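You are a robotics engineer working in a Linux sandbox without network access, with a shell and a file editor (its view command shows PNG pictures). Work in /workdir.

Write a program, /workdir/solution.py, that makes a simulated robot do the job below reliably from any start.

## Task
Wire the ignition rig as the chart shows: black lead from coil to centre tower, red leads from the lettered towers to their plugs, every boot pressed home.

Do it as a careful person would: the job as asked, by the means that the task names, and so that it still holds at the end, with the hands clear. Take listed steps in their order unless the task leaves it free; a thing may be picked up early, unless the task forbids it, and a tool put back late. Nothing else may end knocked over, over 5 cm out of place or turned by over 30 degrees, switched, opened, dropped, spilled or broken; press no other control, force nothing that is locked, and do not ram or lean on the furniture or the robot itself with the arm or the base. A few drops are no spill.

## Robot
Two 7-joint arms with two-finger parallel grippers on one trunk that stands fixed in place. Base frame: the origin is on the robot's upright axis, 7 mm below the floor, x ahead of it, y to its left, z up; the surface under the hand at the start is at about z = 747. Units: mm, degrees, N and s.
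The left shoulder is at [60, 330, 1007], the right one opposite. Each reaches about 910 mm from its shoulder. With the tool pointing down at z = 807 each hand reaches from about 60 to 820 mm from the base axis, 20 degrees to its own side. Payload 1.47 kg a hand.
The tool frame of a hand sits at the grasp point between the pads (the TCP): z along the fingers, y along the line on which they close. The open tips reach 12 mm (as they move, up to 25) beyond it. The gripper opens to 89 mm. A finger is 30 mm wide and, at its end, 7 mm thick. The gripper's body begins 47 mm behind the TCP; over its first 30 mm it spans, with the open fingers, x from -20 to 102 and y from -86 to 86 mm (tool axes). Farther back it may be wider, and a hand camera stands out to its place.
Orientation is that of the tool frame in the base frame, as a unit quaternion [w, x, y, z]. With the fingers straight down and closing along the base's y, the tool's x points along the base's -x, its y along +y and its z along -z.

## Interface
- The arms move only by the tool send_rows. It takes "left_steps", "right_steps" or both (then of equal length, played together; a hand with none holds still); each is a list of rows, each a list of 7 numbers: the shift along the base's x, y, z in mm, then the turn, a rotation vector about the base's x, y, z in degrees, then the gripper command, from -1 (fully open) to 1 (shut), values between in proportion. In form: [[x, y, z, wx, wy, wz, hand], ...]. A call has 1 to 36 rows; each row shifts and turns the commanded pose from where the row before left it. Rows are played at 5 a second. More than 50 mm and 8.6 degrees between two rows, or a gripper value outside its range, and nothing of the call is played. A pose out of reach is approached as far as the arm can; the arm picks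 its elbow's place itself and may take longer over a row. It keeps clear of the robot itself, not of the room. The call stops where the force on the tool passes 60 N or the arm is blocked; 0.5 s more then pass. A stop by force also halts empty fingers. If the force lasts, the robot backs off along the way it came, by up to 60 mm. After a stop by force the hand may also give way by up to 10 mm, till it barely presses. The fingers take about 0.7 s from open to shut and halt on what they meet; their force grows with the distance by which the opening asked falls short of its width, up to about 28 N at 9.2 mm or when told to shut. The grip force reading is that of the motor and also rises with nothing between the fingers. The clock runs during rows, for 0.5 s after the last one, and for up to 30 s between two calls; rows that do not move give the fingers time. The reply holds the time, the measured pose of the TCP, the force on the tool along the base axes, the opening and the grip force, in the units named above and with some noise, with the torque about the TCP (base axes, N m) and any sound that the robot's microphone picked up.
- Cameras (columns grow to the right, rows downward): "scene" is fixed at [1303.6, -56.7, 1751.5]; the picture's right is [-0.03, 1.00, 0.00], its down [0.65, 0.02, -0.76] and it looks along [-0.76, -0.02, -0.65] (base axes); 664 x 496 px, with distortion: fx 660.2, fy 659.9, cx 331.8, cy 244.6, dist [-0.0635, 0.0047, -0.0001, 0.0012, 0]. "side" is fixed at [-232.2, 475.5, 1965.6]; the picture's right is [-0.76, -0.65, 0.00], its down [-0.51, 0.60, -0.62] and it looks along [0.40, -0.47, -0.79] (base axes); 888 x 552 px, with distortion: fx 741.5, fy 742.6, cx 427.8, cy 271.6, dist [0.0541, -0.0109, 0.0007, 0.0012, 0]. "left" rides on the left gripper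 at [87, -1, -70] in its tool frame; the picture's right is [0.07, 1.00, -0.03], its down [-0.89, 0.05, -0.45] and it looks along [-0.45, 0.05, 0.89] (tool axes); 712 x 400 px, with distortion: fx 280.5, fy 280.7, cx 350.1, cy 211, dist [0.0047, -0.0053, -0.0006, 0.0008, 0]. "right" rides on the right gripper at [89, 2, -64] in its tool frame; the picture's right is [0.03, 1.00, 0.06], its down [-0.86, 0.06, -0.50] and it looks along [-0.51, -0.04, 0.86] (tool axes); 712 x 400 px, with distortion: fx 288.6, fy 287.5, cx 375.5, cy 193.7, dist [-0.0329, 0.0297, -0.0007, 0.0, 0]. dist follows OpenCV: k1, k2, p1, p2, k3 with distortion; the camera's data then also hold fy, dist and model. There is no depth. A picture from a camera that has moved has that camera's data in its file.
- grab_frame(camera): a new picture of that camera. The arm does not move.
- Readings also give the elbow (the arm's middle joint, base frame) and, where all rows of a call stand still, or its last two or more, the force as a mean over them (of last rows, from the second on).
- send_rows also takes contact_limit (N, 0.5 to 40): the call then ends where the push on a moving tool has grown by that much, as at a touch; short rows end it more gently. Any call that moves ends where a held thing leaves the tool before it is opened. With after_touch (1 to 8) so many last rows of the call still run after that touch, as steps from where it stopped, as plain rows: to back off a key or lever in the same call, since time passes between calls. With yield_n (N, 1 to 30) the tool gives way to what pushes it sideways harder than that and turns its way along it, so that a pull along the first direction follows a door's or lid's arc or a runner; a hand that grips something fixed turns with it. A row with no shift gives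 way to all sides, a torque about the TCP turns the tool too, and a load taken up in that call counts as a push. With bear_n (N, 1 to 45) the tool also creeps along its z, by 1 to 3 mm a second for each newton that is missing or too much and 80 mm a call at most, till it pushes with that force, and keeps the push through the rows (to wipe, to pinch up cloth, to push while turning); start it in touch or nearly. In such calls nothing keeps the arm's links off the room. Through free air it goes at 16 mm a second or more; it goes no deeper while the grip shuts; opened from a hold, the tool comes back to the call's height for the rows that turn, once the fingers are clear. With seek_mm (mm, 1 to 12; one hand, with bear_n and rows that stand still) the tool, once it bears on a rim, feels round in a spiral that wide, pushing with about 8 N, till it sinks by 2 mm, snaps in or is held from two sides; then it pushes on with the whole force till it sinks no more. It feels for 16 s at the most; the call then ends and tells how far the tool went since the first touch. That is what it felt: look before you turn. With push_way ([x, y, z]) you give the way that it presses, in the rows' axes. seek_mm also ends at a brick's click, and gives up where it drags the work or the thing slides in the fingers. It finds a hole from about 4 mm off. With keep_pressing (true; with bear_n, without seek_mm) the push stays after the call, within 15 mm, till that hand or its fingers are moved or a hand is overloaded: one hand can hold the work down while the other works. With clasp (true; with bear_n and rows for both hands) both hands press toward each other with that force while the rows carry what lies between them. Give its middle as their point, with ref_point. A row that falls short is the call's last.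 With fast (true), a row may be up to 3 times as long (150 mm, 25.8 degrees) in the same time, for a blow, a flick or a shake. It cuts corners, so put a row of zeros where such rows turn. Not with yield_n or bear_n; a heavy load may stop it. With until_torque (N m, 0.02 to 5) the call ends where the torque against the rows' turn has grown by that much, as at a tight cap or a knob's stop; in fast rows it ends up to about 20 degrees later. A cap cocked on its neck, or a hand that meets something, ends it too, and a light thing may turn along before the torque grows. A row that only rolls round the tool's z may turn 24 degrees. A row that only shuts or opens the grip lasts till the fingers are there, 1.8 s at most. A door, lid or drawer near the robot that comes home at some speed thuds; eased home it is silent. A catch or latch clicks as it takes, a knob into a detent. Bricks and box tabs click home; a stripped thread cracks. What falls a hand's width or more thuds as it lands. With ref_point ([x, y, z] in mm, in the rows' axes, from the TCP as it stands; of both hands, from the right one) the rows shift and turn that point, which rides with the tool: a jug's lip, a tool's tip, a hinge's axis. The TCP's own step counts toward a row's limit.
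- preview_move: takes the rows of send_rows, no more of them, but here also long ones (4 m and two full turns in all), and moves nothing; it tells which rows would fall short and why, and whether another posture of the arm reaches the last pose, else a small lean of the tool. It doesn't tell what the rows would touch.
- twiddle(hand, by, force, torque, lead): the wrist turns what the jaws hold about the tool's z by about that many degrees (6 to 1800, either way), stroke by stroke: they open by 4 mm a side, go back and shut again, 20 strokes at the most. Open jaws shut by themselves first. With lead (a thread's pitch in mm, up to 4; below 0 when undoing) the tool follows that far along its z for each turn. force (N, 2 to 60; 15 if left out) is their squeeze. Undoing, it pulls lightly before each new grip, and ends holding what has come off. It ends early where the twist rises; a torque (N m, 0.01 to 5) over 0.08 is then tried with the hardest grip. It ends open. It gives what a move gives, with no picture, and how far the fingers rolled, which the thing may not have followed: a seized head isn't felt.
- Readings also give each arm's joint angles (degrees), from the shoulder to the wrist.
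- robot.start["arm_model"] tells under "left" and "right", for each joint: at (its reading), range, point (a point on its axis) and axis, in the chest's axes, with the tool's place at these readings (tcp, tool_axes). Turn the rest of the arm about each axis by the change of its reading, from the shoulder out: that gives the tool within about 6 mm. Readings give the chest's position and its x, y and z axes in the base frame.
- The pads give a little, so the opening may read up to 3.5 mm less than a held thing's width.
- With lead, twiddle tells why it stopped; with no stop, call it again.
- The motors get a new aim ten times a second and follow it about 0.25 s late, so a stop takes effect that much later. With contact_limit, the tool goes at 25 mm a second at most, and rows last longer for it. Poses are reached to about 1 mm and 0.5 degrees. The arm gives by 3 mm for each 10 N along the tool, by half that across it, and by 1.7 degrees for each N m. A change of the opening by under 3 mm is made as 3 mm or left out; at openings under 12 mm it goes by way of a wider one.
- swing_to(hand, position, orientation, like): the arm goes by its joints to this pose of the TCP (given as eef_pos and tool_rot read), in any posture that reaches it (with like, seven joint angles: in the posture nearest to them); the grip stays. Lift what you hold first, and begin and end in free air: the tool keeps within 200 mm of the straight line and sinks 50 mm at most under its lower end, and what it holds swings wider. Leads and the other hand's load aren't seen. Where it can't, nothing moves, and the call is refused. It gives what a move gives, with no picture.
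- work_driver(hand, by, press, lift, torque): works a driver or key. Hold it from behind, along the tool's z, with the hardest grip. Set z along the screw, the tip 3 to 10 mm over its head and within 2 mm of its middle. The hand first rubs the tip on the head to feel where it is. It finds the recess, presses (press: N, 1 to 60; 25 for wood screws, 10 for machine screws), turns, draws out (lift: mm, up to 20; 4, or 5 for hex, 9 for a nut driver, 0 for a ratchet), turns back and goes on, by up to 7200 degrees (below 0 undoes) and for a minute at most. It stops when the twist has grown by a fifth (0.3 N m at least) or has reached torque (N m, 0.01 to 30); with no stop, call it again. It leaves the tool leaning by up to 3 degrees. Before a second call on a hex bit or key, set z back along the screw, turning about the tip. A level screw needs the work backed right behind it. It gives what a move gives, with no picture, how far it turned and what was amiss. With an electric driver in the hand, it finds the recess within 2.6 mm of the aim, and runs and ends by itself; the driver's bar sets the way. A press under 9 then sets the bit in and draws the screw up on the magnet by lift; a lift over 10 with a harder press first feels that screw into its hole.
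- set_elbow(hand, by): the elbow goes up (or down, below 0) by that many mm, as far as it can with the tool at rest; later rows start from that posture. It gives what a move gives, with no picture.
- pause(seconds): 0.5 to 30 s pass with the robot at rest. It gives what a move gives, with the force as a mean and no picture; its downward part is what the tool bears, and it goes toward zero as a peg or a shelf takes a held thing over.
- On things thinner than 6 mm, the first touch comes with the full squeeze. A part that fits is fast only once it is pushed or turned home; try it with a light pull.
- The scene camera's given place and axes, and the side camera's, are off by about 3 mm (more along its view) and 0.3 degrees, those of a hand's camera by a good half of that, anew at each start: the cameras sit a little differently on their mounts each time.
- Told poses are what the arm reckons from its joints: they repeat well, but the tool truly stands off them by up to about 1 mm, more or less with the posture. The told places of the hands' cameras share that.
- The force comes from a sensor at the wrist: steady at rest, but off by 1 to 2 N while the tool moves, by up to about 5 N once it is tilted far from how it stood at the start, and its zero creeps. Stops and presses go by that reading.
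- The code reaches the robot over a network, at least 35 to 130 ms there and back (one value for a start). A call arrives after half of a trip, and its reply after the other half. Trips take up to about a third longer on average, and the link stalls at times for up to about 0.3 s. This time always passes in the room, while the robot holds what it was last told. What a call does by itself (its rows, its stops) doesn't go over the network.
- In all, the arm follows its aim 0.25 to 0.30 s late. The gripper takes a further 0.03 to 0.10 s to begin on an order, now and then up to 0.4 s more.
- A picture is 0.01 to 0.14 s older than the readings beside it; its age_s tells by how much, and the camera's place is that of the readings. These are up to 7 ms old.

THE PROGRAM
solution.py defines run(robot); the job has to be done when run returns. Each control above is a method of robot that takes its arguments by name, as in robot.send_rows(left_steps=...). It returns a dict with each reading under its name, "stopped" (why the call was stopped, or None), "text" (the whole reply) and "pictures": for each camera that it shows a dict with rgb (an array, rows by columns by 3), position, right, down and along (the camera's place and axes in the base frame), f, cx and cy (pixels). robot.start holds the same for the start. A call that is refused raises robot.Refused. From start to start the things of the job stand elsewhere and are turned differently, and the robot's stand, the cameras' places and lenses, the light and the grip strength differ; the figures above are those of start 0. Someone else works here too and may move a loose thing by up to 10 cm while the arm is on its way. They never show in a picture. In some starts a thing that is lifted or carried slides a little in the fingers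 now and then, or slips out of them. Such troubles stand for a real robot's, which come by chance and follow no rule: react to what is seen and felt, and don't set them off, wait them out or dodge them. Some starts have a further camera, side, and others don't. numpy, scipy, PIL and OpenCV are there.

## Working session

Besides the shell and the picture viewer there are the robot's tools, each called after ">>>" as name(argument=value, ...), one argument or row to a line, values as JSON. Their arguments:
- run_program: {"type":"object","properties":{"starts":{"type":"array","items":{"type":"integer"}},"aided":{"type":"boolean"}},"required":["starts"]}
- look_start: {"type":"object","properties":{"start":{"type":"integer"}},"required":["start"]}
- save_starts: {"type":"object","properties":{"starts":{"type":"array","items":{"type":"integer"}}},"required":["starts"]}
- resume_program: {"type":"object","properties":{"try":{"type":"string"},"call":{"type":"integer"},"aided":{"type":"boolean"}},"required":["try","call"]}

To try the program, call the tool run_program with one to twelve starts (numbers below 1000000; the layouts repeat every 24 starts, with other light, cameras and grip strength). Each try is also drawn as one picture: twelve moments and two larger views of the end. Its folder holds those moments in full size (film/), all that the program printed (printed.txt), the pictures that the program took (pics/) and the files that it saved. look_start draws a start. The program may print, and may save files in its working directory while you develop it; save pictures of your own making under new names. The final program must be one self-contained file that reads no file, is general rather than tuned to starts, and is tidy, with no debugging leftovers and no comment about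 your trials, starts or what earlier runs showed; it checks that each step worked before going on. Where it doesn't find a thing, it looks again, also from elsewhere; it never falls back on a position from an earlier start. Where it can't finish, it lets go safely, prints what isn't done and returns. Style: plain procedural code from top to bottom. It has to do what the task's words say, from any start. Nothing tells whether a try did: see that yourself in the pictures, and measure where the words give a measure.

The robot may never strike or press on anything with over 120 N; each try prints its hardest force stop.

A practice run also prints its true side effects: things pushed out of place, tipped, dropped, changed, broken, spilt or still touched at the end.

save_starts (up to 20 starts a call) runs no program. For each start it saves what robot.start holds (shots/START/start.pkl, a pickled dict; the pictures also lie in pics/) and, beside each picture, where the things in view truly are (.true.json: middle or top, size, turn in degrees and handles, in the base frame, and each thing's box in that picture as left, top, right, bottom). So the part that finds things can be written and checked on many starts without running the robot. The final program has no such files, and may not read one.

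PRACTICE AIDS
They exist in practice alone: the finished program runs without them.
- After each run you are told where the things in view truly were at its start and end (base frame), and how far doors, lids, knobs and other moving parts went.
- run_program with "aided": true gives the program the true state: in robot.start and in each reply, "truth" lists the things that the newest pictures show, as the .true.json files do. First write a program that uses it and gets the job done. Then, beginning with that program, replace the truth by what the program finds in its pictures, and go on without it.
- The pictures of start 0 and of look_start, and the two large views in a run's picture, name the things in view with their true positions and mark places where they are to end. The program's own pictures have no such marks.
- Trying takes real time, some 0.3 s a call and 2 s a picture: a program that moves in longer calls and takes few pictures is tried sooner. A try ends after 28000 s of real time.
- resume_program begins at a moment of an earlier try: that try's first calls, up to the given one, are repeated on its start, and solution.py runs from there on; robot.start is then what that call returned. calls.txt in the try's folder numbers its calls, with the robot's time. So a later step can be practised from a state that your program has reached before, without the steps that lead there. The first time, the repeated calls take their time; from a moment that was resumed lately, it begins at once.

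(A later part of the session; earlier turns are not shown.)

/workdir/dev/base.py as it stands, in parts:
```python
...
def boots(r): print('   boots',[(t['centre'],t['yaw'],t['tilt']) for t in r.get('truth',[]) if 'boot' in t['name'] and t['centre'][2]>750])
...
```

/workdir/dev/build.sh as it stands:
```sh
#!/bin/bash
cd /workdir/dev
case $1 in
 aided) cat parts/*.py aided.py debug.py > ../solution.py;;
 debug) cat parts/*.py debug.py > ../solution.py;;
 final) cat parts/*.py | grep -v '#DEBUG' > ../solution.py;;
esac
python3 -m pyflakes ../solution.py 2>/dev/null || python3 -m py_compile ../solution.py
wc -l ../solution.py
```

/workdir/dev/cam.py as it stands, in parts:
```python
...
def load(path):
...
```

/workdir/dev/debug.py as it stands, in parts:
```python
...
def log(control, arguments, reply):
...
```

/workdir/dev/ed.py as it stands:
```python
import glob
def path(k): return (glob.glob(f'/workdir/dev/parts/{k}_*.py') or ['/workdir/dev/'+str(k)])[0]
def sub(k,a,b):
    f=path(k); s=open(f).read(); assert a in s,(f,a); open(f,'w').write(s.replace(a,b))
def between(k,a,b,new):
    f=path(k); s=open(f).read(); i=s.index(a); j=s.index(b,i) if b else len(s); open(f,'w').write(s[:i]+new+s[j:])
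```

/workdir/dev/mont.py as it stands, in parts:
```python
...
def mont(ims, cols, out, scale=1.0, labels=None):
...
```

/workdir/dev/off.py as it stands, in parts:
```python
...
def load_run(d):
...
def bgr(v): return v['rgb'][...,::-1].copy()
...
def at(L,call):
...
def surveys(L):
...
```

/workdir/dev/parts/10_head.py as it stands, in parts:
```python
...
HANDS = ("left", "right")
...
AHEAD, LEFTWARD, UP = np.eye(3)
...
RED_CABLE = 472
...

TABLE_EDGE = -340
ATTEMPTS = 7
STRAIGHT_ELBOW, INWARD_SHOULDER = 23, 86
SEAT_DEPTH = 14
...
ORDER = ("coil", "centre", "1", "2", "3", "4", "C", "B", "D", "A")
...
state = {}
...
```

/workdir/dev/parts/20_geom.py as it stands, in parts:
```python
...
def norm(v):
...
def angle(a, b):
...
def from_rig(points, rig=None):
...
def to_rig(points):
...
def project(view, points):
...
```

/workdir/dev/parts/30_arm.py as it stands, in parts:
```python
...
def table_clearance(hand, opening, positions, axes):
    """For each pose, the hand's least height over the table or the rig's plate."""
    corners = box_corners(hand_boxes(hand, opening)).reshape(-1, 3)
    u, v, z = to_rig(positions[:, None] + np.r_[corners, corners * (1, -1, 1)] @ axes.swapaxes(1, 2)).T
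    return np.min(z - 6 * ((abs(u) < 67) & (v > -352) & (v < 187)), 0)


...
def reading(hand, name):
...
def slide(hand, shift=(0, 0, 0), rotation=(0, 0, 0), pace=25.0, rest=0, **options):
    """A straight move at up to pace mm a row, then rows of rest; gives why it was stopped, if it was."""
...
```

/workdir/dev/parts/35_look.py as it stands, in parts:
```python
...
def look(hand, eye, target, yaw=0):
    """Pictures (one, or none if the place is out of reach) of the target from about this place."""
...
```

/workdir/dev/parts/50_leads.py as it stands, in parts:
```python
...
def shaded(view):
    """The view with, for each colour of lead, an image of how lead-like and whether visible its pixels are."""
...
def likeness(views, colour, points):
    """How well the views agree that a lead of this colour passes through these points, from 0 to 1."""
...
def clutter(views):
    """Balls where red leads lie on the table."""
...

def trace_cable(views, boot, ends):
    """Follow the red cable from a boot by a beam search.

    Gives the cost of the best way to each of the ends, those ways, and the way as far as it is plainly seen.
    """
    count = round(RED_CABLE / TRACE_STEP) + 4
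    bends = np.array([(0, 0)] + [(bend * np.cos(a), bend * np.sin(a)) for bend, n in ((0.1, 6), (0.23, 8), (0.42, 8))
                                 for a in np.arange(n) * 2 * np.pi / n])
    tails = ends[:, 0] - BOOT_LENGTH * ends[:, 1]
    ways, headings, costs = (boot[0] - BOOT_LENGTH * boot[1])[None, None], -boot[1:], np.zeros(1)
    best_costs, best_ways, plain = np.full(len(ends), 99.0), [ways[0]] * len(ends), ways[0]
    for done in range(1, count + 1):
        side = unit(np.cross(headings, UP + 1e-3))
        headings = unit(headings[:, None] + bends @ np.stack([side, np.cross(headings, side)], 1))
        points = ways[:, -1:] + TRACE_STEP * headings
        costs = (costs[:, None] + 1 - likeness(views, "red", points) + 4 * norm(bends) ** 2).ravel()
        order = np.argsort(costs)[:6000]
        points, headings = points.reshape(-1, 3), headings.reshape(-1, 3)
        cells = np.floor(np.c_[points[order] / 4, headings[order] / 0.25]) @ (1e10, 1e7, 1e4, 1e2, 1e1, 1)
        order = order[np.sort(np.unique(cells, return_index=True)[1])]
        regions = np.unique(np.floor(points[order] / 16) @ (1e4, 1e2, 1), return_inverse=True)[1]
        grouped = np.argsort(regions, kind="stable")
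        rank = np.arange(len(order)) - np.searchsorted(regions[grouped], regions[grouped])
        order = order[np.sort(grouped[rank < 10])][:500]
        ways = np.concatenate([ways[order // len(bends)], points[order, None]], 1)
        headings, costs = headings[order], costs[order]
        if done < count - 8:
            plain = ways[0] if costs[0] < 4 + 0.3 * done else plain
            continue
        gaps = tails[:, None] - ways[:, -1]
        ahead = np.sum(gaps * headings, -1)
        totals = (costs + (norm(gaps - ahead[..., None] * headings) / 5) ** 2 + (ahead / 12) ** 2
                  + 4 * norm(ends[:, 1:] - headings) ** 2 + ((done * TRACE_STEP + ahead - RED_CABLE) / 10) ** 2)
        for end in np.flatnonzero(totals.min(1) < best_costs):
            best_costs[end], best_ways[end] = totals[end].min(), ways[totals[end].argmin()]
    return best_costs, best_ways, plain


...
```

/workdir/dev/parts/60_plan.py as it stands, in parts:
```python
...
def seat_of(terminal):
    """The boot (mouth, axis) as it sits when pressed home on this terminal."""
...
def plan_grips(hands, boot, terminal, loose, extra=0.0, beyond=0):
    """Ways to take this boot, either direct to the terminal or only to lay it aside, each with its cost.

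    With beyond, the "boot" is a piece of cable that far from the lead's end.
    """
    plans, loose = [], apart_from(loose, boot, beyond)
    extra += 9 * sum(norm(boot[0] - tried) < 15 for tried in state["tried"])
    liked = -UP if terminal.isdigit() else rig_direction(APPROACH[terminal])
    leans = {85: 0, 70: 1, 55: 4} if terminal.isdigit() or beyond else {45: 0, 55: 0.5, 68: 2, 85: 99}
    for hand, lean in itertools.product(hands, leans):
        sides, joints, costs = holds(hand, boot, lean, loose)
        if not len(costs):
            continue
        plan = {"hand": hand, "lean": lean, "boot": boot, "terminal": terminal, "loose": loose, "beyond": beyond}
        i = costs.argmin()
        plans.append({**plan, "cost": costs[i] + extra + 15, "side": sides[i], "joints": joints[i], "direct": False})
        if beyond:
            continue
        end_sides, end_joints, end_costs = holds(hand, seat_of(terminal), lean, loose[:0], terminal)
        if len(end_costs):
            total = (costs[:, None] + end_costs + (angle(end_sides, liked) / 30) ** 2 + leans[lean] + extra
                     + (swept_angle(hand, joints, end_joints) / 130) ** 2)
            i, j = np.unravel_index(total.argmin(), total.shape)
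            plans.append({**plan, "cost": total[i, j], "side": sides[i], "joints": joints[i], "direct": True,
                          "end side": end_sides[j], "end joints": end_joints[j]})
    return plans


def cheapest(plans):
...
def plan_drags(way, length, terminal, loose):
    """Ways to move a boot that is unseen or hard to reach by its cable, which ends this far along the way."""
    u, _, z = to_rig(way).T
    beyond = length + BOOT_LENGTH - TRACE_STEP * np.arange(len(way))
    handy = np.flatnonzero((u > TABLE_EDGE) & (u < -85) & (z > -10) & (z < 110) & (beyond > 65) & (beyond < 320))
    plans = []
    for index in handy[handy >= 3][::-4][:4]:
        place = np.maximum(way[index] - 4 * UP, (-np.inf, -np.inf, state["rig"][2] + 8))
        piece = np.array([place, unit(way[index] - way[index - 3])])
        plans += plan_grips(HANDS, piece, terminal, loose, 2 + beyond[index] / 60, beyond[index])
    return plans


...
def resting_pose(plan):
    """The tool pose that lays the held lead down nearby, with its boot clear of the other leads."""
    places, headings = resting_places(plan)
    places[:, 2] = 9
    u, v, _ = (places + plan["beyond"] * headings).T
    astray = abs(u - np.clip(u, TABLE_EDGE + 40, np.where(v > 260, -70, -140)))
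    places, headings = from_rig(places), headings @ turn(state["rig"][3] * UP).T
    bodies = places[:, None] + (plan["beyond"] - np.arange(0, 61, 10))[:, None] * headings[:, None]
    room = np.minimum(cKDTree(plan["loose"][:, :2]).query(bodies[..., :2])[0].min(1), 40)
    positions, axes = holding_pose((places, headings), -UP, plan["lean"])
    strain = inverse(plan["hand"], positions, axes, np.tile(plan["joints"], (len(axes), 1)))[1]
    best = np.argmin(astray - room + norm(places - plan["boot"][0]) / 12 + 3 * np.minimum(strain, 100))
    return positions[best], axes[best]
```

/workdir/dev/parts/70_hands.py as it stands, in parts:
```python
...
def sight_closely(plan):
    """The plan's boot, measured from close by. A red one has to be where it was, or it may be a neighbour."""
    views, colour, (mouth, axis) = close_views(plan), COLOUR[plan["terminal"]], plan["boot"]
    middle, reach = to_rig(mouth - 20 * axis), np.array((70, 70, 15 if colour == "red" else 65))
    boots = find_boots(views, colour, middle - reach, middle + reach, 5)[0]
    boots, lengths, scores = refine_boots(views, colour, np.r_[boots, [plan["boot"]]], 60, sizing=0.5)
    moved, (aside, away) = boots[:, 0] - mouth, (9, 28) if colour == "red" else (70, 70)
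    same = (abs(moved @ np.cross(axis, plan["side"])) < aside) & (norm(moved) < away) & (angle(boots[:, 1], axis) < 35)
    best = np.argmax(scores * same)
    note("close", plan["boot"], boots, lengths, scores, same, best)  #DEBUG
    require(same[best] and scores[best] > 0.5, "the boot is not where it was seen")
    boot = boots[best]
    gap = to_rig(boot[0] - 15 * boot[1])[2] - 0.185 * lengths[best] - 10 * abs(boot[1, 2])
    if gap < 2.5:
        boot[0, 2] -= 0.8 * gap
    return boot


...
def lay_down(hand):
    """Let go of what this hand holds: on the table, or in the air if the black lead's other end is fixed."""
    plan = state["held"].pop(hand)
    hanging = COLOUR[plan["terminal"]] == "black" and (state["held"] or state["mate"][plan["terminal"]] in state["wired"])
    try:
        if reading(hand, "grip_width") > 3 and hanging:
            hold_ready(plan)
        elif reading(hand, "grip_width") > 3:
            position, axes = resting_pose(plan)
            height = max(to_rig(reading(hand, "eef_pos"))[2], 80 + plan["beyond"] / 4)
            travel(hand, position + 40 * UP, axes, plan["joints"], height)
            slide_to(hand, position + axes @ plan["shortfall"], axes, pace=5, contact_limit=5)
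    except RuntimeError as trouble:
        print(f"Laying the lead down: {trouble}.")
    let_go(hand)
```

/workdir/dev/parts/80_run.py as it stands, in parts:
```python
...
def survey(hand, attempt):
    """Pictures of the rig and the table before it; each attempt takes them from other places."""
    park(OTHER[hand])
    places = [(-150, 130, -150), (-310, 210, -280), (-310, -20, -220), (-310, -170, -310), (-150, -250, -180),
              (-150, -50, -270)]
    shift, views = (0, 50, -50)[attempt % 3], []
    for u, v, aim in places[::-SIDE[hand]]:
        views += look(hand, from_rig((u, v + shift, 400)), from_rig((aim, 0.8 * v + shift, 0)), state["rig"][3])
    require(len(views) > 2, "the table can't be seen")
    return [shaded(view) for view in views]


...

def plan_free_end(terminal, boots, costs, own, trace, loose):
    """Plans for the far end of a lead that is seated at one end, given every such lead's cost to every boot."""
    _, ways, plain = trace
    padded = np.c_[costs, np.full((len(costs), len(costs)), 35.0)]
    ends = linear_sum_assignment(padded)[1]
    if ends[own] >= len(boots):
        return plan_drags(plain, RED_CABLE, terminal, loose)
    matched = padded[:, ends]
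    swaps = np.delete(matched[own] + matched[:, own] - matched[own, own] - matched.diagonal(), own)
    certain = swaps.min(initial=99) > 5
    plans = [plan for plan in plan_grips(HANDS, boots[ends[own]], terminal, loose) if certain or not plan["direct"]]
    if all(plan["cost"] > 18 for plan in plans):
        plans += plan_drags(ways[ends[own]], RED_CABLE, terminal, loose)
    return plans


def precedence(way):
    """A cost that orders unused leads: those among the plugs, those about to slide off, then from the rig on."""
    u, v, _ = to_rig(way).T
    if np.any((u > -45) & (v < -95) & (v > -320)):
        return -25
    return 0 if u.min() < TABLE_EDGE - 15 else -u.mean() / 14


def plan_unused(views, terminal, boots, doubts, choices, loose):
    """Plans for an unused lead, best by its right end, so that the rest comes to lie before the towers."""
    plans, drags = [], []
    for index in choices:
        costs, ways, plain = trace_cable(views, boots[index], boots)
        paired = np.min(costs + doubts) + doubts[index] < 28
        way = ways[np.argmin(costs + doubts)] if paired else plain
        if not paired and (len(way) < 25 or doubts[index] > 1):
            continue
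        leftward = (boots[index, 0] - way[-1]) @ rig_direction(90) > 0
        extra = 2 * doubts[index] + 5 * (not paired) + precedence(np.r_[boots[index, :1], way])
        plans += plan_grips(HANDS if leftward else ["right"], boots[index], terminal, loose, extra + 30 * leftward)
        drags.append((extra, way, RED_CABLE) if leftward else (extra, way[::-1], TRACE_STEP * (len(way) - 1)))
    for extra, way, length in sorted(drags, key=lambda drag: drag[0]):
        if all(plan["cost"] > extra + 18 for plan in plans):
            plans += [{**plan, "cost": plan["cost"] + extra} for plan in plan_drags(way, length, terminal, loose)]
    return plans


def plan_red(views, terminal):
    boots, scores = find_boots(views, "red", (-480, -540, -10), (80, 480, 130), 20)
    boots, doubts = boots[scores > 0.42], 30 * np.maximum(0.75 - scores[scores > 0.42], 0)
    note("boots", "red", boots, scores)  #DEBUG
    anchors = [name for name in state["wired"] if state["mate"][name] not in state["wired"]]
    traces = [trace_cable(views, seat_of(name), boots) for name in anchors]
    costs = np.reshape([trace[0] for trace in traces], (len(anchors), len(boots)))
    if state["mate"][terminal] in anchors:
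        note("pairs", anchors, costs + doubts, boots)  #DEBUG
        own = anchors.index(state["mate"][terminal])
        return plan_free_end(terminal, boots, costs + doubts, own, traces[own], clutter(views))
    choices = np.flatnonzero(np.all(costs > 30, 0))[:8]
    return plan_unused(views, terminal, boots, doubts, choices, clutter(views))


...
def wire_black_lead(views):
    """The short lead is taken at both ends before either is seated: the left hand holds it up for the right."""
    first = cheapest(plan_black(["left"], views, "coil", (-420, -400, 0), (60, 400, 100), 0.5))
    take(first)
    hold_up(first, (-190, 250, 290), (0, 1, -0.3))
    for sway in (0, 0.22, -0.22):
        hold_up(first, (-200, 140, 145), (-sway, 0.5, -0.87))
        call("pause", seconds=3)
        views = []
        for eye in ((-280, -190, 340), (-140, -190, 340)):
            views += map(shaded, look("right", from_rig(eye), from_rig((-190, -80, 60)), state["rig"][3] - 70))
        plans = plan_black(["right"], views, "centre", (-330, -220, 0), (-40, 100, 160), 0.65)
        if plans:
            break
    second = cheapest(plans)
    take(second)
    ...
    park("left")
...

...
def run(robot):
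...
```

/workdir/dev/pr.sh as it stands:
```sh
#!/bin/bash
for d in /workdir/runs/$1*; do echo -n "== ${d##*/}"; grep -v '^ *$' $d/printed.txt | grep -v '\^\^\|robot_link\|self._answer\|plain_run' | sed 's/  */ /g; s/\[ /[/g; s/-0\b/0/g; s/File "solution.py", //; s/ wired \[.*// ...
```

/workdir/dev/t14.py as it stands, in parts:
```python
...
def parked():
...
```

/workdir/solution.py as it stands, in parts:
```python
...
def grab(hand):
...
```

```bash
cd /workdir/dev && python3 - <<'E'
from ed import *
sub(80,'''        views += look(hand, from_rig((u, v + shift, 400)), from_rig((aim, 0.8 * v + shift, 0)), state["rig"][3])''',
'''        eye = np.maximum(from_rig((u, v + shift, 400)), (NEAREST_EYE, -np.inf, -np.inf))
        views += look(hand, eye, from_rig((aim, 0.8 * v + shift, 0)), state["rig"][3])''')
sub(10,'TABLE_EDGE = -340\n','TABLE_EDGE = -340\nNEAREST_EYE = 260\n')
sub(70,'''    gap = to_rig(boot[0] - 15 * boot[1])[2] - 0.185 * lengths[best] - 10 * abs(boot[1, 2])
    if gap < 2.5:
''','''    u, _, height = to_rig(boot[0] - 15 * boot[1])
    gap = height - 0.185 * lengths[best] - 10 * abs(boot[1, 2])
    if -5 < gap < 2.5 and u > TABLE_EDGE:
''')
sub(30,'''    return np.min(z - 6 * ((abs(u) < 67) & (v > -352) & (v < 187)), 0)''','''    return np.min(z - 6 * ((abs(u) < 67) & (v > -352) & (v < 187)) + 30 * (u < TABLE_EDGE - 10), 0)''')
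between(80,'def precedence','def plan_unused','''def precedence(way):
    """A cost that orders unused leads: first those among the plugs or over the edge, then from the rig on."""
    u, v, _ = to_rig(way).T
    urgent = ((u > -45) & (v < -95) & (v > -320)) | (u < TABLE_EDGE - 15)
    return -25 if urgent.any() else -u.mean() / 14


''')
between(80,'def plan_free_end','def precedence','''def plan_free_end(views, terminal, anchors, boots, costs, ways):
    """Plans for the far end of a lead that is seated at one end, given each such lead's way to each boot.

    A boot that may belong to another lead is only laid aside, and an end out of sight is fetched by its cable.
    """
    own, loose = anchors.index(state["mate"][terminal]), clutter(views)
    padded = np.c_[costs, np.full((len(anchors), len(anchors)), 35.0)]
    ends = linear_sum_assignment(padded)[1]
    matched, found = padded[:, ends], ends < len(boots)
    rivals = matched[own] + matched[:, own] - matched[own, own] - matched.diagonal() < 5
    plans = []
    for lost in np.flatnonzero(rivals & ~found):
        claimed = [ways[other][ends[other]] for other in np.flatnonzero(found)]
        plain = trace_cable(views, seat_of(anchors[lost]), boots, claimed)[2]
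        plans += plan_drags(plain, RED_CABLE, state["mate"][anchors[lost]], loose)
    if found[own] and not plans:
        plans = plan_grips(HANDS, boots[ends[own]], terminal, loose)
        plans = [plan for plan in plans if rivals.sum() == 1 or not plan["direct"]]
        if all(plan["cost"] > 18 for plan in plans):
            plans += plan_drags(ways[own][ends[own]], RED_CABLE, terminal, loose)
    return plans


''')
sub(80,'''        own = anchors.index(state["mate"][terminal])
        return plan_free_end(terminal, boots, costs + doubts, own, traces[own], clutter(views))
''','''        return plan_free_end(views, terminal, anchors, boots, costs + doubts, [trace[1] for trace in traces])
''')
sub(50,'''def trace_cable(views, boot, ends):
    """Follow the red cable from a boot by a beam search.
''','''def trace_cable(views, boot, ends, claimed=()):
    """Follow the red cable from a boot by a beam search, keeping off the ways claimed by other leads.
''')
sub(50,'''        costs = (costs[:, None] + 1 - likeness(views, "red", points) + 4 * norm(bends) ** 2).ravel()
''','''        trespass = sum(cKDTree(way).query(points, distance_upper_bound=7)[0] < 7 for way in claimed)
        costs = (costs[:, None] + 1 - likeness(views, "red", points) + 4 * norm(bends) ** 2 + 0.5 * trespass).ravel()
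''')
sub(60,'(u > TABLE_EDGE) & (u < -85)','(u > TABLE_EDGE + 25) & (u < -85)')
sub(70,'''            height = max(to_rig(reading(hand, "eef_pos"))[2], 80 + plan["beyond"] / 4)
''','''            height = to_rig(reading(hand, "eef_pos"))[2]
            rise = max(np.clip(50 + 0.7 * plan["beyond"], 80, 170) - height, 0)
            if plan["beyond"]:
                slide(hand, rise * (UP - 0.5 * plan["boot"][1]), pace=8)
''')
sub(70,'plan["joints"], height)','plan["joints"], height + rise)')
sub(80,'for sway in (0, 0.22, -0.22):','for sway in (0, 0.22, -0.22, 0.4, -0.4):')
sub(80,'(-40, 100, 160), 0.65)','(-40, 100, 160), 0.55)')
E
./build.sh debug; cat > t22.py <<'E'
from t14 import *
import t14, off
L=load_run(sys.argv[1]); state['tried']=[]; ims=[]
for g in surveys(L):
    if str(g[-1]['call']) not in sys.argv[2:]: continue
    at(L,g[-1]['call']); parked(); views=[shaded(v) for v in g]; term=next(n for n in ORDER if n not in state['wired']); W=[]
    def spy(way,*a,f=plan_drags): W.append(way); return f(way,*a)
    off.plan_drags=spy
    p=cheapest(plan_red(views,term)); print(g[-1]['call'],p['terminal'],p['hand'],p['lean'],round(p['cost'],1),p['direct'],p['beyond'],to_rig(p['boot'][0]),p['side'],to_rig(resting_pose(p)[0]))
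    v=g[-3]; im=bgr(v)
    for w in W:
        for q in project(v,w): cv2.circle(im,tuple(q.astype(int)),1,(0,255,0),-1)
    cv2.circle(im,tuple(project(v,p['boot'][0]).astype(int)),5,(255,0,0),1); ims.append(im[:330,130:560])
mont(ims,4,'../v/a.png',0.88,sys.argv[2:])
E
python3 -c "
from off import *
print([g[-1]['call'] for g in surveys(load_run('013_start120'))])"; python3 t22.py 013_start120 421 455 492 634
```

```text
1407 ../solution.py
[74, 162, 209, 255, 303, 352, 421, 455, 492, 526, 561, 599, 634]
421 B right 55 19.7 False 159 [-309.5  -59.1   22.8] [-0.1 -1.  -0.2] [-265.9  -28.4   31.1]
455 B right 55 20.2 False 189 [-312.4  -74.    18.1] [-0.  -1.  -0.3] [-260.7  -57.9   31.1]
492 B left 55 18.7 False 99 [-175.7  114.3    8. ] [-0.2 -0.3 -0.9] [-217.    74.6   31.1]
634 D right 85 18.7 False 99 [-232.3  110.3   11.6] [-0.1 -0.2 -1. ] [-235.7   98.6   28.2]
```

View /workdir/v/a.png

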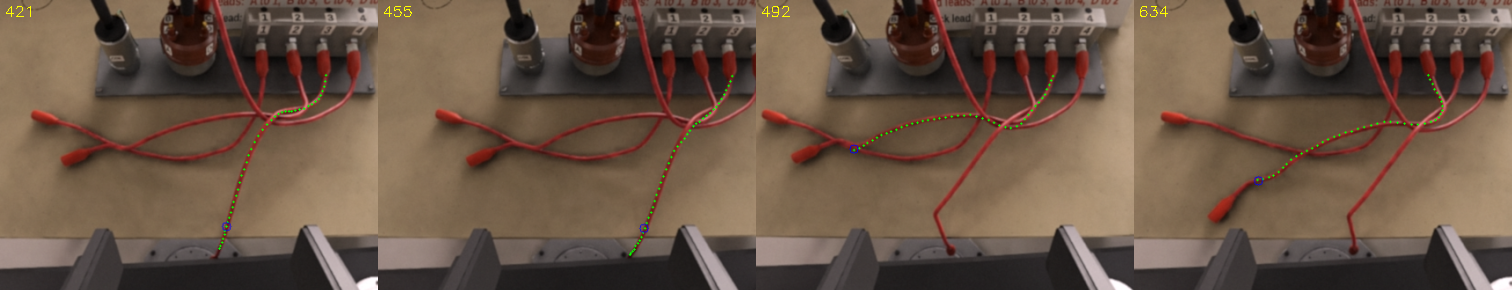

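```bash
cd /workdir/dev && python3 - <<'E'
from ed import *
sub(50,'''    best_costs, best_ways, plain = np.full(len(ends), 99.0), [ways[0]] * len(ends), ways[0]
''','''    best_costs, best_ways, beginnings = np.full(len(ends), 99.0), [ways[0]] * len(ends), {}
''')
sub(50,'''            plain = ways[0] if costs[0] < 4 + 0.3 * done else plain
''','''            beginnings[costs[0] - 0.5 * done] = ways[0]
''')
sub(50,'return best_costs, best_ways, plain','return best_costs, best_ways, beginnings[min(beginnings)]')
sub(60,'''        i = costs.argmin()
        plans.append({**plan, "cost": costs[i] + extra + 15,''','''        aside = costs + (angle(sides, -UP) / 30) ** 2 + extra + 15
        i = aside.argmin()
        plans.append({**plan, "cost": aside[i],''')
sub(60,'np.clip(u, TABLE_EDGE + 40, ','np.clip(u, TABLE_EDGE + 50 + plan["beyond"] / 3, ')
E
./build.sh debug; python3 t22.py 013_start120 421 455 492 634
```

```text
1408 ../solution.py
421 B left 70 21.5 False 239 [-249.1  -74.1   71.7] [ 0.3 -0.1 -0.9] [-190.2  -52.5   30.6]
455 B left 55 21.7 False 189 [-312.4  -74.    18.1] [ 0.6 -0.2 -0.8] [-202.1   -8.    31.1]
492 B left 70 19.0 False 99 [-175.7  114.3    8. ] [ 0.1 -0.3 -1. ] [-217.7   78.5   30.6]
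634 D right 85 18.8 False 99 [-232.3  110.3   11.6] [ 0.  -0.2 -1. ] [-235.7   98.6   28.2]
```

View /workdir/v/a.png

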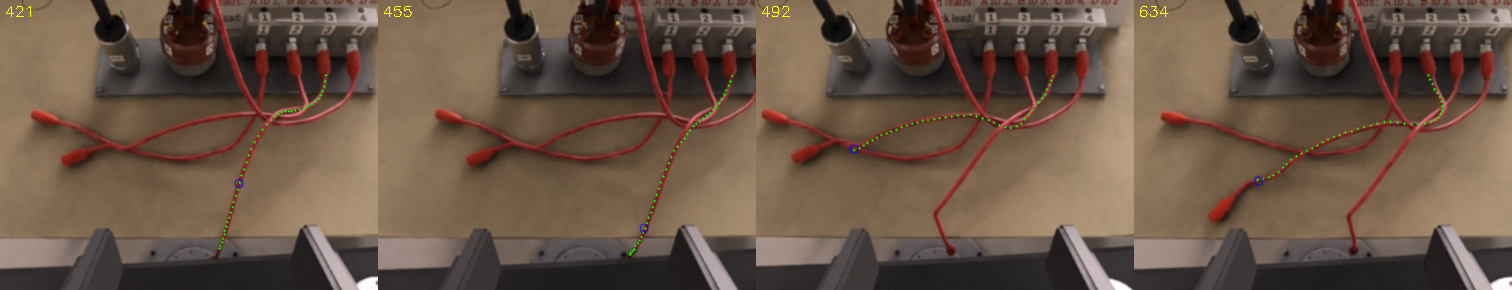

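```bash
cd /workdir/dev && sed -i 's/ + 0.5 \* trespass)/ + trespass)/' parts/50_leads.py && python3 t22.py 013_start120 421 492 526 634
```

```text
421 B left 70 21.5 False 239 [-249.1  -74.1   71.7] [ 0.3 -0.1 -0.9] [-190.2  -52.5   30.6]
492 B left 70 19.0 False 99 [-175.7  114.3    8. ] [ 0.1 -0.3 -1. ] [-217.7   78.5   30.6]
526 B right 70 19.0 False 99 [-219.1  106.2    8. ] [ 0.1 -0.3 -1. ] [-193.9   96.1   30.6]
634 D right 85 18.8 False 99 [-232.3  110.3   11.6] [ 0.  -0.2 -1. ] [-235.7   98.6   28.2]
```

View /workdir/v/a.png

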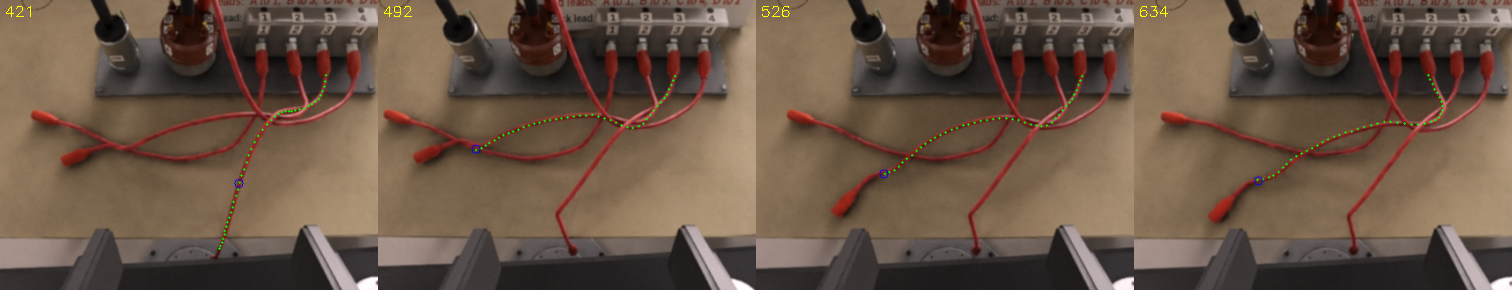

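```bash
cd /workdir/dev && python3 - <<'E'
from ed import *
sub(50,'''        trespass = sum(cKDTree(way).query(points, distance_upper_bound=7)[0] < 7 for way in claimed)
''','''        trespass = sum(cKDTree(way * (1, 1, 0.2)).query(points * (1, 1, 0.2))[0] < 7 for way in claimed) / 2
''')
E
python3 t22.py 013_start120 421 492 526 634
```

```text
421 B left 55 21.7 False 239 [-253.7  -71.8   71.9] [ 0.4 -0.2 -0.9] [-206.6  -67.    31.1]
492 B right 70 20.9 False 209 [-284.1  -44.9   57.1] [ 0.2 -0.2 -0.9] [-239.   -60.2   30.6]
526 B right 70 20.9 False 209 [-287.7  -42.9   54.8] [ 0.3 -0.2 -0.9] [-182.9  -24.1   30.6]
634 D right 85 20.8 False 219 [-292.5  -41.2   57.7] [ 0.2 -0.2 -1. ] [-234.5   -4.3   28.2]
```

View /workdir/v/a.png

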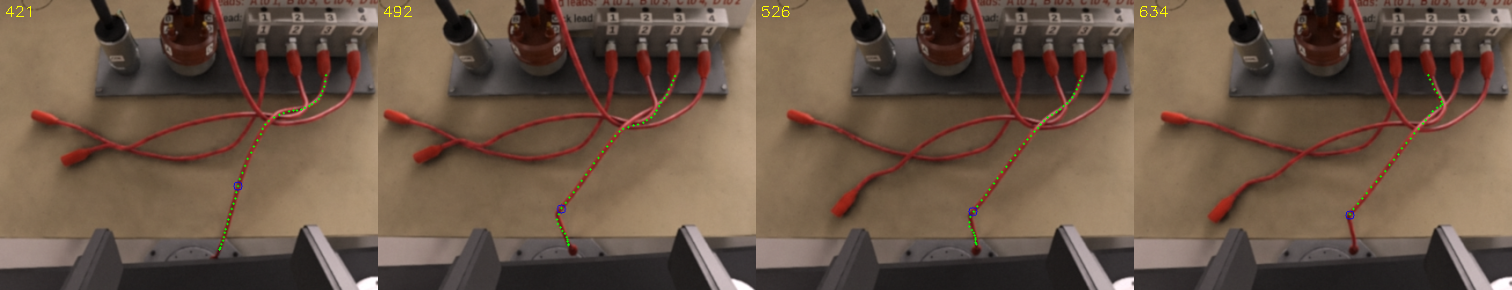

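```bash
cd /workdir/dev && cat > resume.py <<'E'
from off import *
# resume.py run call : append a hook to solution.py that restores what the program knew at that call
import base64
L=load_run(sys.argv[1]); call=int(sys.argv[2]); v=[v for v in L['views'] if v['call']>=call][0]
s={k:L['state'][k] for k in('rig','mount','mate','model','chest')}; s['wired']=list(v['wired']); print(s['wired'])
open('/workdir/solution.py','a').write(f'''
import base64
RESUME = pickle.loads(base64.b64decode({base64.b64encode(pickle.dumps(s))!r}))
plain_begin = begin
def begin(robot):
    robot.start.setdefault("arm_model", RESUME["model"]); robot.start.setdefault("chest position", RESUME["chest"])
    plain_begin(robot); state.update(RESUME)
locate_rig = read_chart = lambda attempt: None
''')
E
./build.sh debug && python3 resume.py 013_start120 409; sed -n '400,410p' ../runs/013_start120/calls.txt | tr '\n' ';'
```

```text
1408 ../solution.py
['coil', 'centre', '1', '2', '3', '4', 'C']
400 554.4 s send_rows;401 555.9 s send_rows;402 557.9 s send_rows;403 559.8 s swing_to;404 561.5 s swing_to;405 563.1 s swing_to;406 564.9 s swing_to;407 567.1 s swing_to;408 568.5 s swing_to;409 568.5 s grab_frame;410 569.9 s swing_to;
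```

>>> resume_program(
  try="013_start120",
  call=409,
  aided=true,
)

```text
start 120: the program ran to its end; ended at 994 s after 308 calls; force stops 0; side effects: none; picture: runs/014_start120/film.png
truly, at the start (base frame, mm): black ignition lead middle [418.0, 21.0, 752.0]; black lead boot middle [431.0, 171.0, 756.0], turned -2.0 degrees; black lead boot middle [391.0, -127.0, 756.0], turned -5.0 degrees; red ignition lead middle [267.0, -100.0, 751.0]; red lead boot middle [239.0, 151.0, 756.0], turned 12.0 degrees; red lead boot middle [219.0, -348.0, 756.0], turned -19.0 degrees; red ignition lead middle [335.0, -9.0, 752.0]; red lead boot middle [392.0, 230.0, 756.0], turned -8.0 degrees; red lead boot middle [333.0, -261.0, 757.0], turned -2.0 degrees; red ignition lead middle [333.0, -160.0, 755.0]; red lead boot middle [234.0, 74.0, 756.0], turned 31.0 degrees; red lead boot middle [369.0, -413.0, 757.0], turned -178.0 degrees; red ignition lead middle [463.0, 30.0, 751.0]; red lead boot middle [471.0, 286.0, 756.0], turned 8.0 degrees; red lead boot middle [424.0, -223.0, 756.0], turned -21.0 degrees; wiring chart middle [709.0, -256.0, 882.0], turned -92.0 degrees
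truly, at the end (base frame, mm): black ignition lead middle [548.0, 11.0, 969.0]; black lead boot middle [541.0, 75.0, 885.0], turned -49.0 degrees; black lead boot middle [535.0, -50.0, 897.0], turned -118.0 degrees; red ignition lead middle [424.0, -190.0, 867.0]; red lead boot middle [552.0, -79.0, 885.0], turned 87.0 degrees; red lead boot middle [481.0, -335.0, 797.0], turned 84.0 degrees; red ignition lead middle [403.0, -158.0, 877.0]; red lead boot middle [508.0, -73.0, 881.0], turned 11.0 degrees; red lead boot middle [486.0, -228.0, 798.0], turned 86.0 degrees; red ignition lead middle [457.0, -138.0, 887.0]; red lead boot middle [560.0, -26.0, 881.0], turned 128.0 degrees; red lead boot middle [481.0, -277.0, 795.0], turned -107.0 degrees; red ignition lead middle [414.0, -100.0, 887.0]; red lead boot middle [511.0, -23.0, 881.0], turned -21.0 degrees; red lead boot middle [489.0, -172.0, 797.0], turned 89.0 degrees
```

```bash
cd /workdir/dev && ./pr.sh 014 all 300
```

```text
== 014_start120 3>none 
16 B l55 c22 ASIDE239 [-255 -75 71] sh0 w6(-216,154,-154)F14Looking again: the lead has to be laid aside first.
 !! 27 send_rows left stopped in row 7 (left hand): the held thing left the tool; the comman seated C 0.61 3>none 
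54 B l55 c22 ASIDE229 [-308 -115 23] sh0 w6(155,159,-56)F17Looking again: the lead has to be laid aside first.
 !! 70 swing_to left thud 
90 B l45 c9 [-256 177 11] s0.86 m3 e1 sh0 w19(0,-1,1) w19(0,-1,-1) d10 8N@0 ! 
135 D r45 c4 [-214 179 9] s0.86 m2 e2 sh0 w18(2,-2,0) w18(2,-4,5) d4 d3 d-4 d-4 d-4 d-5 d-3Looking again: the boot did not snap home.
211 D r45 c3 [-233 228 9] s0.87 m2 e1 sh1 w18(0,0,-2) w18(0,-2,0) d9 10N@-1 ! 
261 A l45 c4 [-115 279 8] s0.84 m4 e2 sh1 w19(2,-1,-2) w19(3,-2,0) d7 9N@-3 !Every boot is home.
END clock 993.5 cpu 40
```

```bash
cd /workdir/dev && cat > seats.py <<'E'
from off import *
# seats.py run... : true depth on the post and tilt of each wired boot, first and last (or every change with -v)
for d in sorted(sum([glob.glob('/workdir/runs/'+a+'*') for a in sys.argv[1:] if a!='-v'],[])):
    L=pickle.load(open(d+'/log.pkl','rb')); state.update(L['state']); H={n:[] for n in ORDER}
    for v in L['views']:
        for b in v['truth'] or []:
            if 'boot' in b['name']:
                for n in v['wired']:
                    m,a=seat_of(n); c=np.array(b['centre']); h=b['size'][2]/2
                    if norm(c+h*a-m)<14:
                        tilt=b['tilt'] if not n.isdigit() else np.degrees(np.arcsin(min(1,norm(np.cross(c-m,a))/h)))
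                        H[n].append((v['call'],int(round((c-m)@a+h*np.cos(np.radians(tilt))+SEAT_DEPTH)),int(tilt)))
    if '-v' in sys.argv:
        for n in ORDER:
            h=H[n]; k=h[:1]
            for x in h:
                if abs(x[1]-k[-1][1])>1 or abs(x[2]-k[-1][2])>4: k.append(x)
            print(n,k,h[-1:])
    else: print(d[14:],*[f"{n[:2]}:{H[n][0][1]}>{H[n][-1][1]}/{H[n][-1][2]}" for n in ORDER if H[n]])
E
python3 seats.py -v 014; python3 seats.py 011 012_start3 013_start12
```

```text
coil [(4, 12, 1)] [(306, 12, 0)]
centre [(4, 8, 1)] [(306, 8, 3)]
1 [(4, 13, 1)] [(306, 13, 1)]
2 [(4, 13, 7), (197, 13, 2)] [(306, 13, 4)]
3 [(4, 14, 1), (63, 12, 5), (108, 11, 10)] [(306, 10, 11)]
4 [(4, 14, 3)] [(306, 14, 3)]
C [(4, 9, 17)] [(306, 8, 17)]
B [(121, 13, 1)] [(306, 13, 2)]
D [(249, 13, 2)] [(306, 13, 2)]
A [(294, 13, 1)] [(306, 13, 1)]
011_start0 co:13>13/2 ce:11>11/4 1:13>13/1 2:14>14/1 3:13>13/4 4:14>14/4
011_start1 co:12>12/2 ce:11>11/4 1:14>14/0 2:14>14/1 3:14>14/0 4:16>15/1 C:13>13/4 B:13>13/1 D:13>13/0 A:13>13/1
011_start13 co:12>12/3 ce:11>11/1 1:13>13/2 2:14>14/1
011_start18 co:15>15/1 ce:16>15/4 1:16>16/3 2:14>14/4 3:15>14/6 4:15>15/2 C:14>14/7 B:15>15/6 D:15>14/7 A:16>16/1
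011_start21
011_start4 co:13>13/1 ce:12>12/4 1:12>12/3 2:12>12/1 3:13>14/2 4:13>13/2 C:14>14/3 B:15>15/2 D:15>15/1 A:14>14/1
012_start3 co:15>15/1 ce:15>15/2 1:14>14/4 2:14>14/4 3:14>14/5 4:14>14/2 C:14>14/7 B:15>15/4 D:16>16/1 A:16>16/2
013_start120 co:12>12/1 ce:11>11/0 1:13>13/1 2:13>13/7 3:14>13/4 4:13>14/6 C:12>12/9
013_start125 co:12>12/1 ce:12>12/1 1:11>11/2 2:13>13/1 3:12>12/1 4:13>13/1 C:13>13/3 B:14>14/1 D:14>14/1 A:13>13/1
013_start128 co:13>13/1 ce:13>13/4 1:13>13/3 2:12>12/3 3:13>13/3 4:14>13/2 C:14>14/6 B:14>14/4 D:14>14/2 A:14>14/2
013_start129 co:13>13/0 ce:13>13/1 1:14>14/3 2:14>14/1 3:13>13/3 4:14>14/1 C:13>13/5 B:14>14/3 D:14>14/1 A:14>14/0
```

```bash
cd /workdir/dev && grep -n -B4 -A3 'snap' ../runs/013_start120/moves.txt | sed -n '10,17p' | cut -c1-150; cat > exp1.py <<'E'
def depth(name):
    v = grab("right"); m, a = seat_of(name)
    b = min((b for b in v["truth"] if "boot" in b["name"]), key=lambda b: norm(b["centre"] - m))
    return f"D{(b['centre'] - m) @ a + b['size'][2] / 2 + SEAT_DEPTH:.1f}/{b['tilt']}"
def run(robot):
    begin(robot); z0 = reading("right", "eef_pos")[2]
    print(depth("centre"), reading("right", "force"))
    for steps in ([-1.5] * 9, [3] * 3 + [1.2] * 14, [-1.5] * 16):
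        for s in steps:
            slide("right", s * UP, rest=2)
            print(f"{z0 - reading('right', 'eef_pos')[2]:.1f} F{reading('right', 'force')[2]:.0f}", depth("centre"), state["reading"].get("heard", ""), end=" | ")
        print()
E
./build.sh debug && python3 resume.py 013_start120 130; cat exp1.py >> ../solution.py
```

```text
105-135 t=185.1 send_rows right [ 0.2  0.3 -2.5 -0.2 -0.1  0.1] {} -> [523.0, -65.7, 904.3] F[-1.7, 0.5, 7.0] w19.2 q[ 30   3  -2 133  88  19  71]  
106-136 t=186.4 send_rows right [-0.3  0.1 -2.5 -0.2  0.1  0.1] {} -> [522.9, -65.6, 903.8] F[-1.5, -0.6, 9.1] w19.2 q[ 30   3  -2 133  88  19  71]  
107-137 t=187.6 send_rows right [-0.3 -0.1 -2.5  0.1  0.4  0.1] {} -> [522.9, -65.6, 903.2] F[-2.2, -0.8, 11.6] w19.2 q[ 30   3  -2 133  88  19  71]  
108-138 t=188.8 send_rows right [-0.4 -0.2 -2.5  0.1  0.1  0. ] {} -> [523.3, -65.9, 901.2] F[-2.1, 0.1, 12.2] w19.2 q[ 30   4  -2 133  88  19  70]  
109:139 t=190.0 send_rows right [-0.4  0.  -2.5 -0.2  0.   0. ] {} -> [523.1, -65.7, 899.3] F[-0.8, 0.0, 12.7] w19.2 q[ 30   4  -2 133  89  19  69]  s
110-140 t=191.3 send_rows right [-0.2 -0.   4.8  0.   0.   0. ] {} -> [523.2, -65.6, 899.4] F[3.0, 2.0, 4.5] w19.2 q[ 30   4  -2 133  88  19  71]  
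111-141 t=192.5 send_rows right [1.1 0.7 2.  0.  0.  0. ] {} -> [523.3, -65.5, 899.5] F[1.2, 1.6, 3.0] w19.2 q[ 30   4  -2 133  87  19  72]  
112-142 t=193.9 send_rows right [0. 0. 0. 0. 0. 0.] {} -> [523.2, -65.6, 899.4] F[0.0, 0.5, -1.0] w26.9 q[ 30   4  -2 133  87  19  72]  
1408 ../solution.py
['coil']
```

>>> resume_program(
  try="013_start120",
  call=137,
  aided=true,
)

```text
start 120: the program ran to its end; ended at 242 s after 87 calls; force stops 0; side effects: none; picture: runs/015_start120/film.png
truly, at the start (base frame, mm): black ignition lead middle [418.0, 21.0, 752.0]; black lead boot middle [431.0, 171.0, 756.0], turned -2.0 degrees; black lead boot middle [391.0, -127.0, 756.0], turned -5.0 degrees; red ignition lead middle [267.0, -100.0, 751.0]; red lead boot middle [239.0, 151.0, 756.0], turned 12.0 degrees; red lead boot middle [219.0, -348.0, 756.0], turned -19.0 degrees; red ignition lead middle [335.0, -9.0, 752.0]; red lead boot middle [392.0, 230.0, 756.0], turned -8.0 degrees; red lead boot middle [333.0, -261.0, 757.0], turned -2.0 degrees; red ignition lead middle [333.0, -160.0, 755.0]; red lead boot middle [234.0, 74.0, 756.0], turned 31.0 degrees; red lead boot middle [369.0, -413.0, 757.0], turned -178.0 degrees; red ignition lead middle [463.0, 30.0, 751.0]; red lead boot middle [471.0, 286.0, 756.0], turned 8.0 degrees; red lead boot middle [424.0, -223.0, 756.0], turned -21.0 degrees; wiring chart middle [709.0, -256.0, 882.0], turned -92.0 degrees
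truly, at the end (base frame, mm): black ignition lead middle [545.0, 12.0, 971.0]; black lead boot middle [540.0, 75.0, 885.0], turned -49.0 degrees; black lead boot middle [534.0, -50.0, 899.0], turned -118.0 degrees; red ignition lead middle [267.0, -100.0, 751.0]; red lead boot middle [239.0, 151.0, 756.0], turned 12.0 degrees; red lead boot middle [219.0, -348.0, 756.0], turned -19.0 degrees; red ignition lead middle [335.0, -9.0, 752.0]; red lead boot middle [392.0, 230.0, 756.0], turned -8.0 degrees; red lead boot middle [333.0, -261.0, 757.0], turned -2.0 degrees; red ignition lead middle [333.0, -160.0, 755.0]; red lead boot middle [234.0, 74.0, 756.0], turned 31.0 degrees; red lead boot middle [369.0, -413.0, 757.0], turned -178.0 degrees; red ignition lead middle [463.0, 30.0, 751.0]; red lead boot middle [471.0, 286.0, 756.0], turned 8.0 degrees; red lead boot middle [424.0, -223.0, 756.0], turned -21.0 degrees; wiring chart middle [709.0, -256.0, 882.0], turned -92.0 degrees
D6.2/2 [-3.9 -2.6  8.9]
8.3 F-1 D6.2/2  | 9.3 F-0 D6.2/2  | 11.4 F-1 D6.2/2  | 12.2 F-1 D6.2/2  | 14.5 F-1 D6.2/2  | 15.6 F-1 D6.2/2  | 17.6 F-1 D6.2/2  | 18.6 F-1 D6.2/2  | 20.6 F-1 D6.2/2  | 
17.6 F-1 D6.2/2  | 14.6 F-1 D6.2/2  | 11.6 F-1 D6.2/2  | 10.5 F-1 D6.2/2  | 8.6 F-1 D6.2/2  | 7.7 F-1 D6.2/2  | 6.7 F-1 D6.2/2  | 5.5 F-1 D6.2/2  | 4.5 F-1 D6.2/2  | 3.4 F-1 D6.2/2  | 1.4 F-1 D6.2/2  | 0.5 F-1 D6.2/2  | -0.6 F-1 D6.2/2  | -1.4 F-1 D6.2/2  | -2.4 F-1 D6.2/2  | -4.5 F-1 D6.2/2  | -5.8 F-1 D6.2/2  | 
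-4.6 F-1 D6.2/2  | -2.4 F-1 D6.2/2  | -1.4 F-1 D6.2/2  | 0.4 F-1 D6.2/2  | 1.6 F-1 D6.2/2  | 3.7 F-1 D6.2/2  | 4.3 F-1 D6.2/2  | 6.6 F-1 D6.2/2  | 7.6 F-1 D6.2/2  | 9.9 F-1 D6.2/2  | 10.8 F-1 D6.2/2  | 12.6 F-1 D6.2/2  | 13.6 F-1 D6.2/2  | 15.9 F-1 D6.2/2  | 16.9 F-1 D6.2/2  | 18.6 F-1 D6.2/2  |
```

```bash
cd /workdir/dev && ./pr.sh 015 all 900
```

```text
== 015_start120D6.2/2 [-3.9 -2.6 8.9]
8.3 F-1 D6.2/2 | 9.3 F0 D6.2/2 | 11.4 F-1 D6.2/2 | 12.2 F-1 D6.2/2 | 14.5 F-1 D6.2/2 | 15.6 F-1 D6.2/2 | 17.6 F-1 D6.2/2 | 18.6 F-1 D6.2/2 | 20.6 F-1 D6.2/2 | 
17.6 F-1 D6.2/2 | 14.6 F-1 D6.2/2 | 11.6 F-1 D6.2/2 | 10.5 F-1 D6.2/2 | 8.6 F-1 D6.2/2 | 7.7 F-1 D6.2/2 | 6.7 F-1 D6.2/2 | 5.5 F-1 D6.2/2 | 4.5 F-1 D6.2/2 | 3.4 F-1 D6.2/2 | 1.4 F-1 D6.2/2 | 0.5 F-1 D6.2/2 | 0.6 F-1 D6.2/2 | -1.4 F-1 D6.2/2 | -2.4 F-1 D6.2/2 | -4.5 F-1 D6.2/2 | -5.8 F-1 D6.2/2 | 
-4.6 F-1 D6.2/2 | -2.4 F-1 D6.2/2 | -1.4 F-1 D6.2/2 | 0.4 F-1 D6.2/2 | 1.6 F-1 D6.2/2 | 3.7 F-1 D6.2/2 | 4.3 F-1 D6.2/2 | 6.6 F-1 D6.2/2 | 7.6 F-1 D6.2/2 | 9.9 F-1 D6.2/2 | 10.8 F-1 D6.2/2 | 12.6 F-1 D6.2/2 | 13.6 F-1 D6.2/2 | 15.9 F-1 D6.2/2 | 16.9 F-1 D6.2/2 | 18.6 F-1 D6.2/2 | 
```

```bash
cd /workdir/dev && sed -i 's/    begin(robot); z0/    begin(robot); state["grip"]["right"] = 1; z0/; s/for steps in .*/for steps in ([-1.5] * 12, [4] * 3 + [1.5] * 11, [-2] * 12):/' exp1.py && ./build.sh debug && python3 resume.py 013_start120 130; cat exp1.py >> ../solution.py; echo '    print(" " * 3000)' >> ../solution.py
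```

```text
1408 ../solution.py
['coil']
```

>>> resume_program(
  try="013_start120",
  call=137,
  aided=true,
)

```text
start 120: the program ran to its end; ended at 237 s after 79 calls; force stops 0; side effects: ig black lead b is still touched; picture: runs/016_start120/film.png
truly, at the start (base frame, mm): black ignition lead middle [418.0, 21.0, 752.0]; black lead boot middle [431.0, 171.0, 756.0], turned -2.0 degrees; black lead boot middle [391.0, -127.0, 756.0], turned -5.0 degrees; red ignition lead middle [267.0, -100.0, 751.0]; red lead boot middle [239.0, 151.0, 756.0], turned 12.0 degrees; red lead boot middle [219.0, -348.0, 756.0], turned -19.0 degrees; red ignition lead middle [335.0, -9.0, 752.0]; red lead boot middle [392.0, 230.0, 756.0], turned -8.0 degrees; red lead boot middle [333.0, -261.0, 757.0], turned -2.0 degrees; red ignition lead middle [333.0, -160.0, 755.0]; red lead boot middle [234.0, 74.0, 756.0], turned 31.0 degrees; red lead boot middle [369.0, -413.0, 757.0], turned -178.0 degrees; red ignition lead middle [463.0, 30.0, 751.0]; red lead boot middle [471.0, 286.0, 756.0], turned 8.0 degrees; red lead boot middle [424.0, -223.0, 756.0], turned -21.0 degrees; wiring chart middle [709.0, -256.0, 882.0], turned -92.0 degrees
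truly, at the end (base frame, mm): black ignition lead middle [545.0, 12.0, 969.0]; black lead boot middle [540.0, 75.0, 885.0], turned -49.0 degrees; black lead boot middle [534.0, -49.0, 894.0], turned -118.0 degrees; red ignition lead middle [267.0, -100.0, 751.0]; red lead boot middle [239.0, 151.0, 756.0], turned 12.0 degrees; red lead boot middle [219.0, -348.0, 756.0], turned -19.0 degrees; red ignition lead middle [335.0, -9.0, 752.0]; red lead boot middle [392.0, 230.0, 756.0], turned -8.0 degrees; red lead boot middle [333.0, -261.0, 757.0], turned -2.0 degrees; red ignition lead middle [333.0, -160.0, 755.0]; red lead boot middle [234.0, 74.0, 756.0], turned 31.0 degrees; red lead boot middle [369.0, -413.0, 757.0], turned -178.0 degrees; red ignition lead middle [463.0, 30.0, 751.0]; red lead boot middle [471.0, 286.0, 756.0], turned 8.0 degrees; red lead boot middle [424.0, -223.0, 756.0], turned -21.0 degrees; wiring chart middle [709.0, -256.0, 882.0], turned -92.0 degrees
```

```bash
cd /workdir/dev && ./pr.sh 016 all 900
```

```text
== 016_start120D6.2/2 [-3.9 -2.6 8.9]
0.5 F11 D7.2/2 | 0.9 F12 D7.2/2 | 1.3 F14 D8.2/2 | 3.9 F12 D10.2/2 snap | 4.9 F13 D11.2/2 | 4.9 F15 D11.2/2 | 5.0 F17 D11.2/2 | 5.1 F20 D11.2/1 | 5.1 F22 D11.2/1 | 5.3 F24 D11.2/0 | 5.4 F26 D11.2/0 | 5.4 F28 D11.2/0 | 
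5.4 F22 D11.2/0 | 5.3 F16 D11.2/0 | 5.1 F9 D11.2/1 | 5.0 F6 D11.2/1 | 5.0 F4 D11.2/1 | 4.9 F2 D11.2/1 | 4.9 F1 D11.2/1 | 4.9 F0 D11.2/1 | 4.8 F-4 D11.2/1 | 4.8 F-5 D11.2/1 | 4.7 F-8 D11.2/1 | 4.6 F-9 D11.2/1 | 4.6 F-12 D11.2/1 | 4.5 F-14 D11.2/1 | 
4.5 F-11 D11.2/1 | 4.5 F-8 D11.2/1 | 4.6 F-5 D11.2/1 | 4.7 F-2 D11.2/1 | 4.7 F1 D11.2/1 | 4.7 F4 D11.2/1 | 4.8 F7 D11.2/1 | 4.9 F10 D11.2/0 | 5.2 F13 D11.2/0 | 5.2 F17 D11.2/0 | 5.3 F20 D11.2/0 | 5.3 F23 D11.2/0 | 
```

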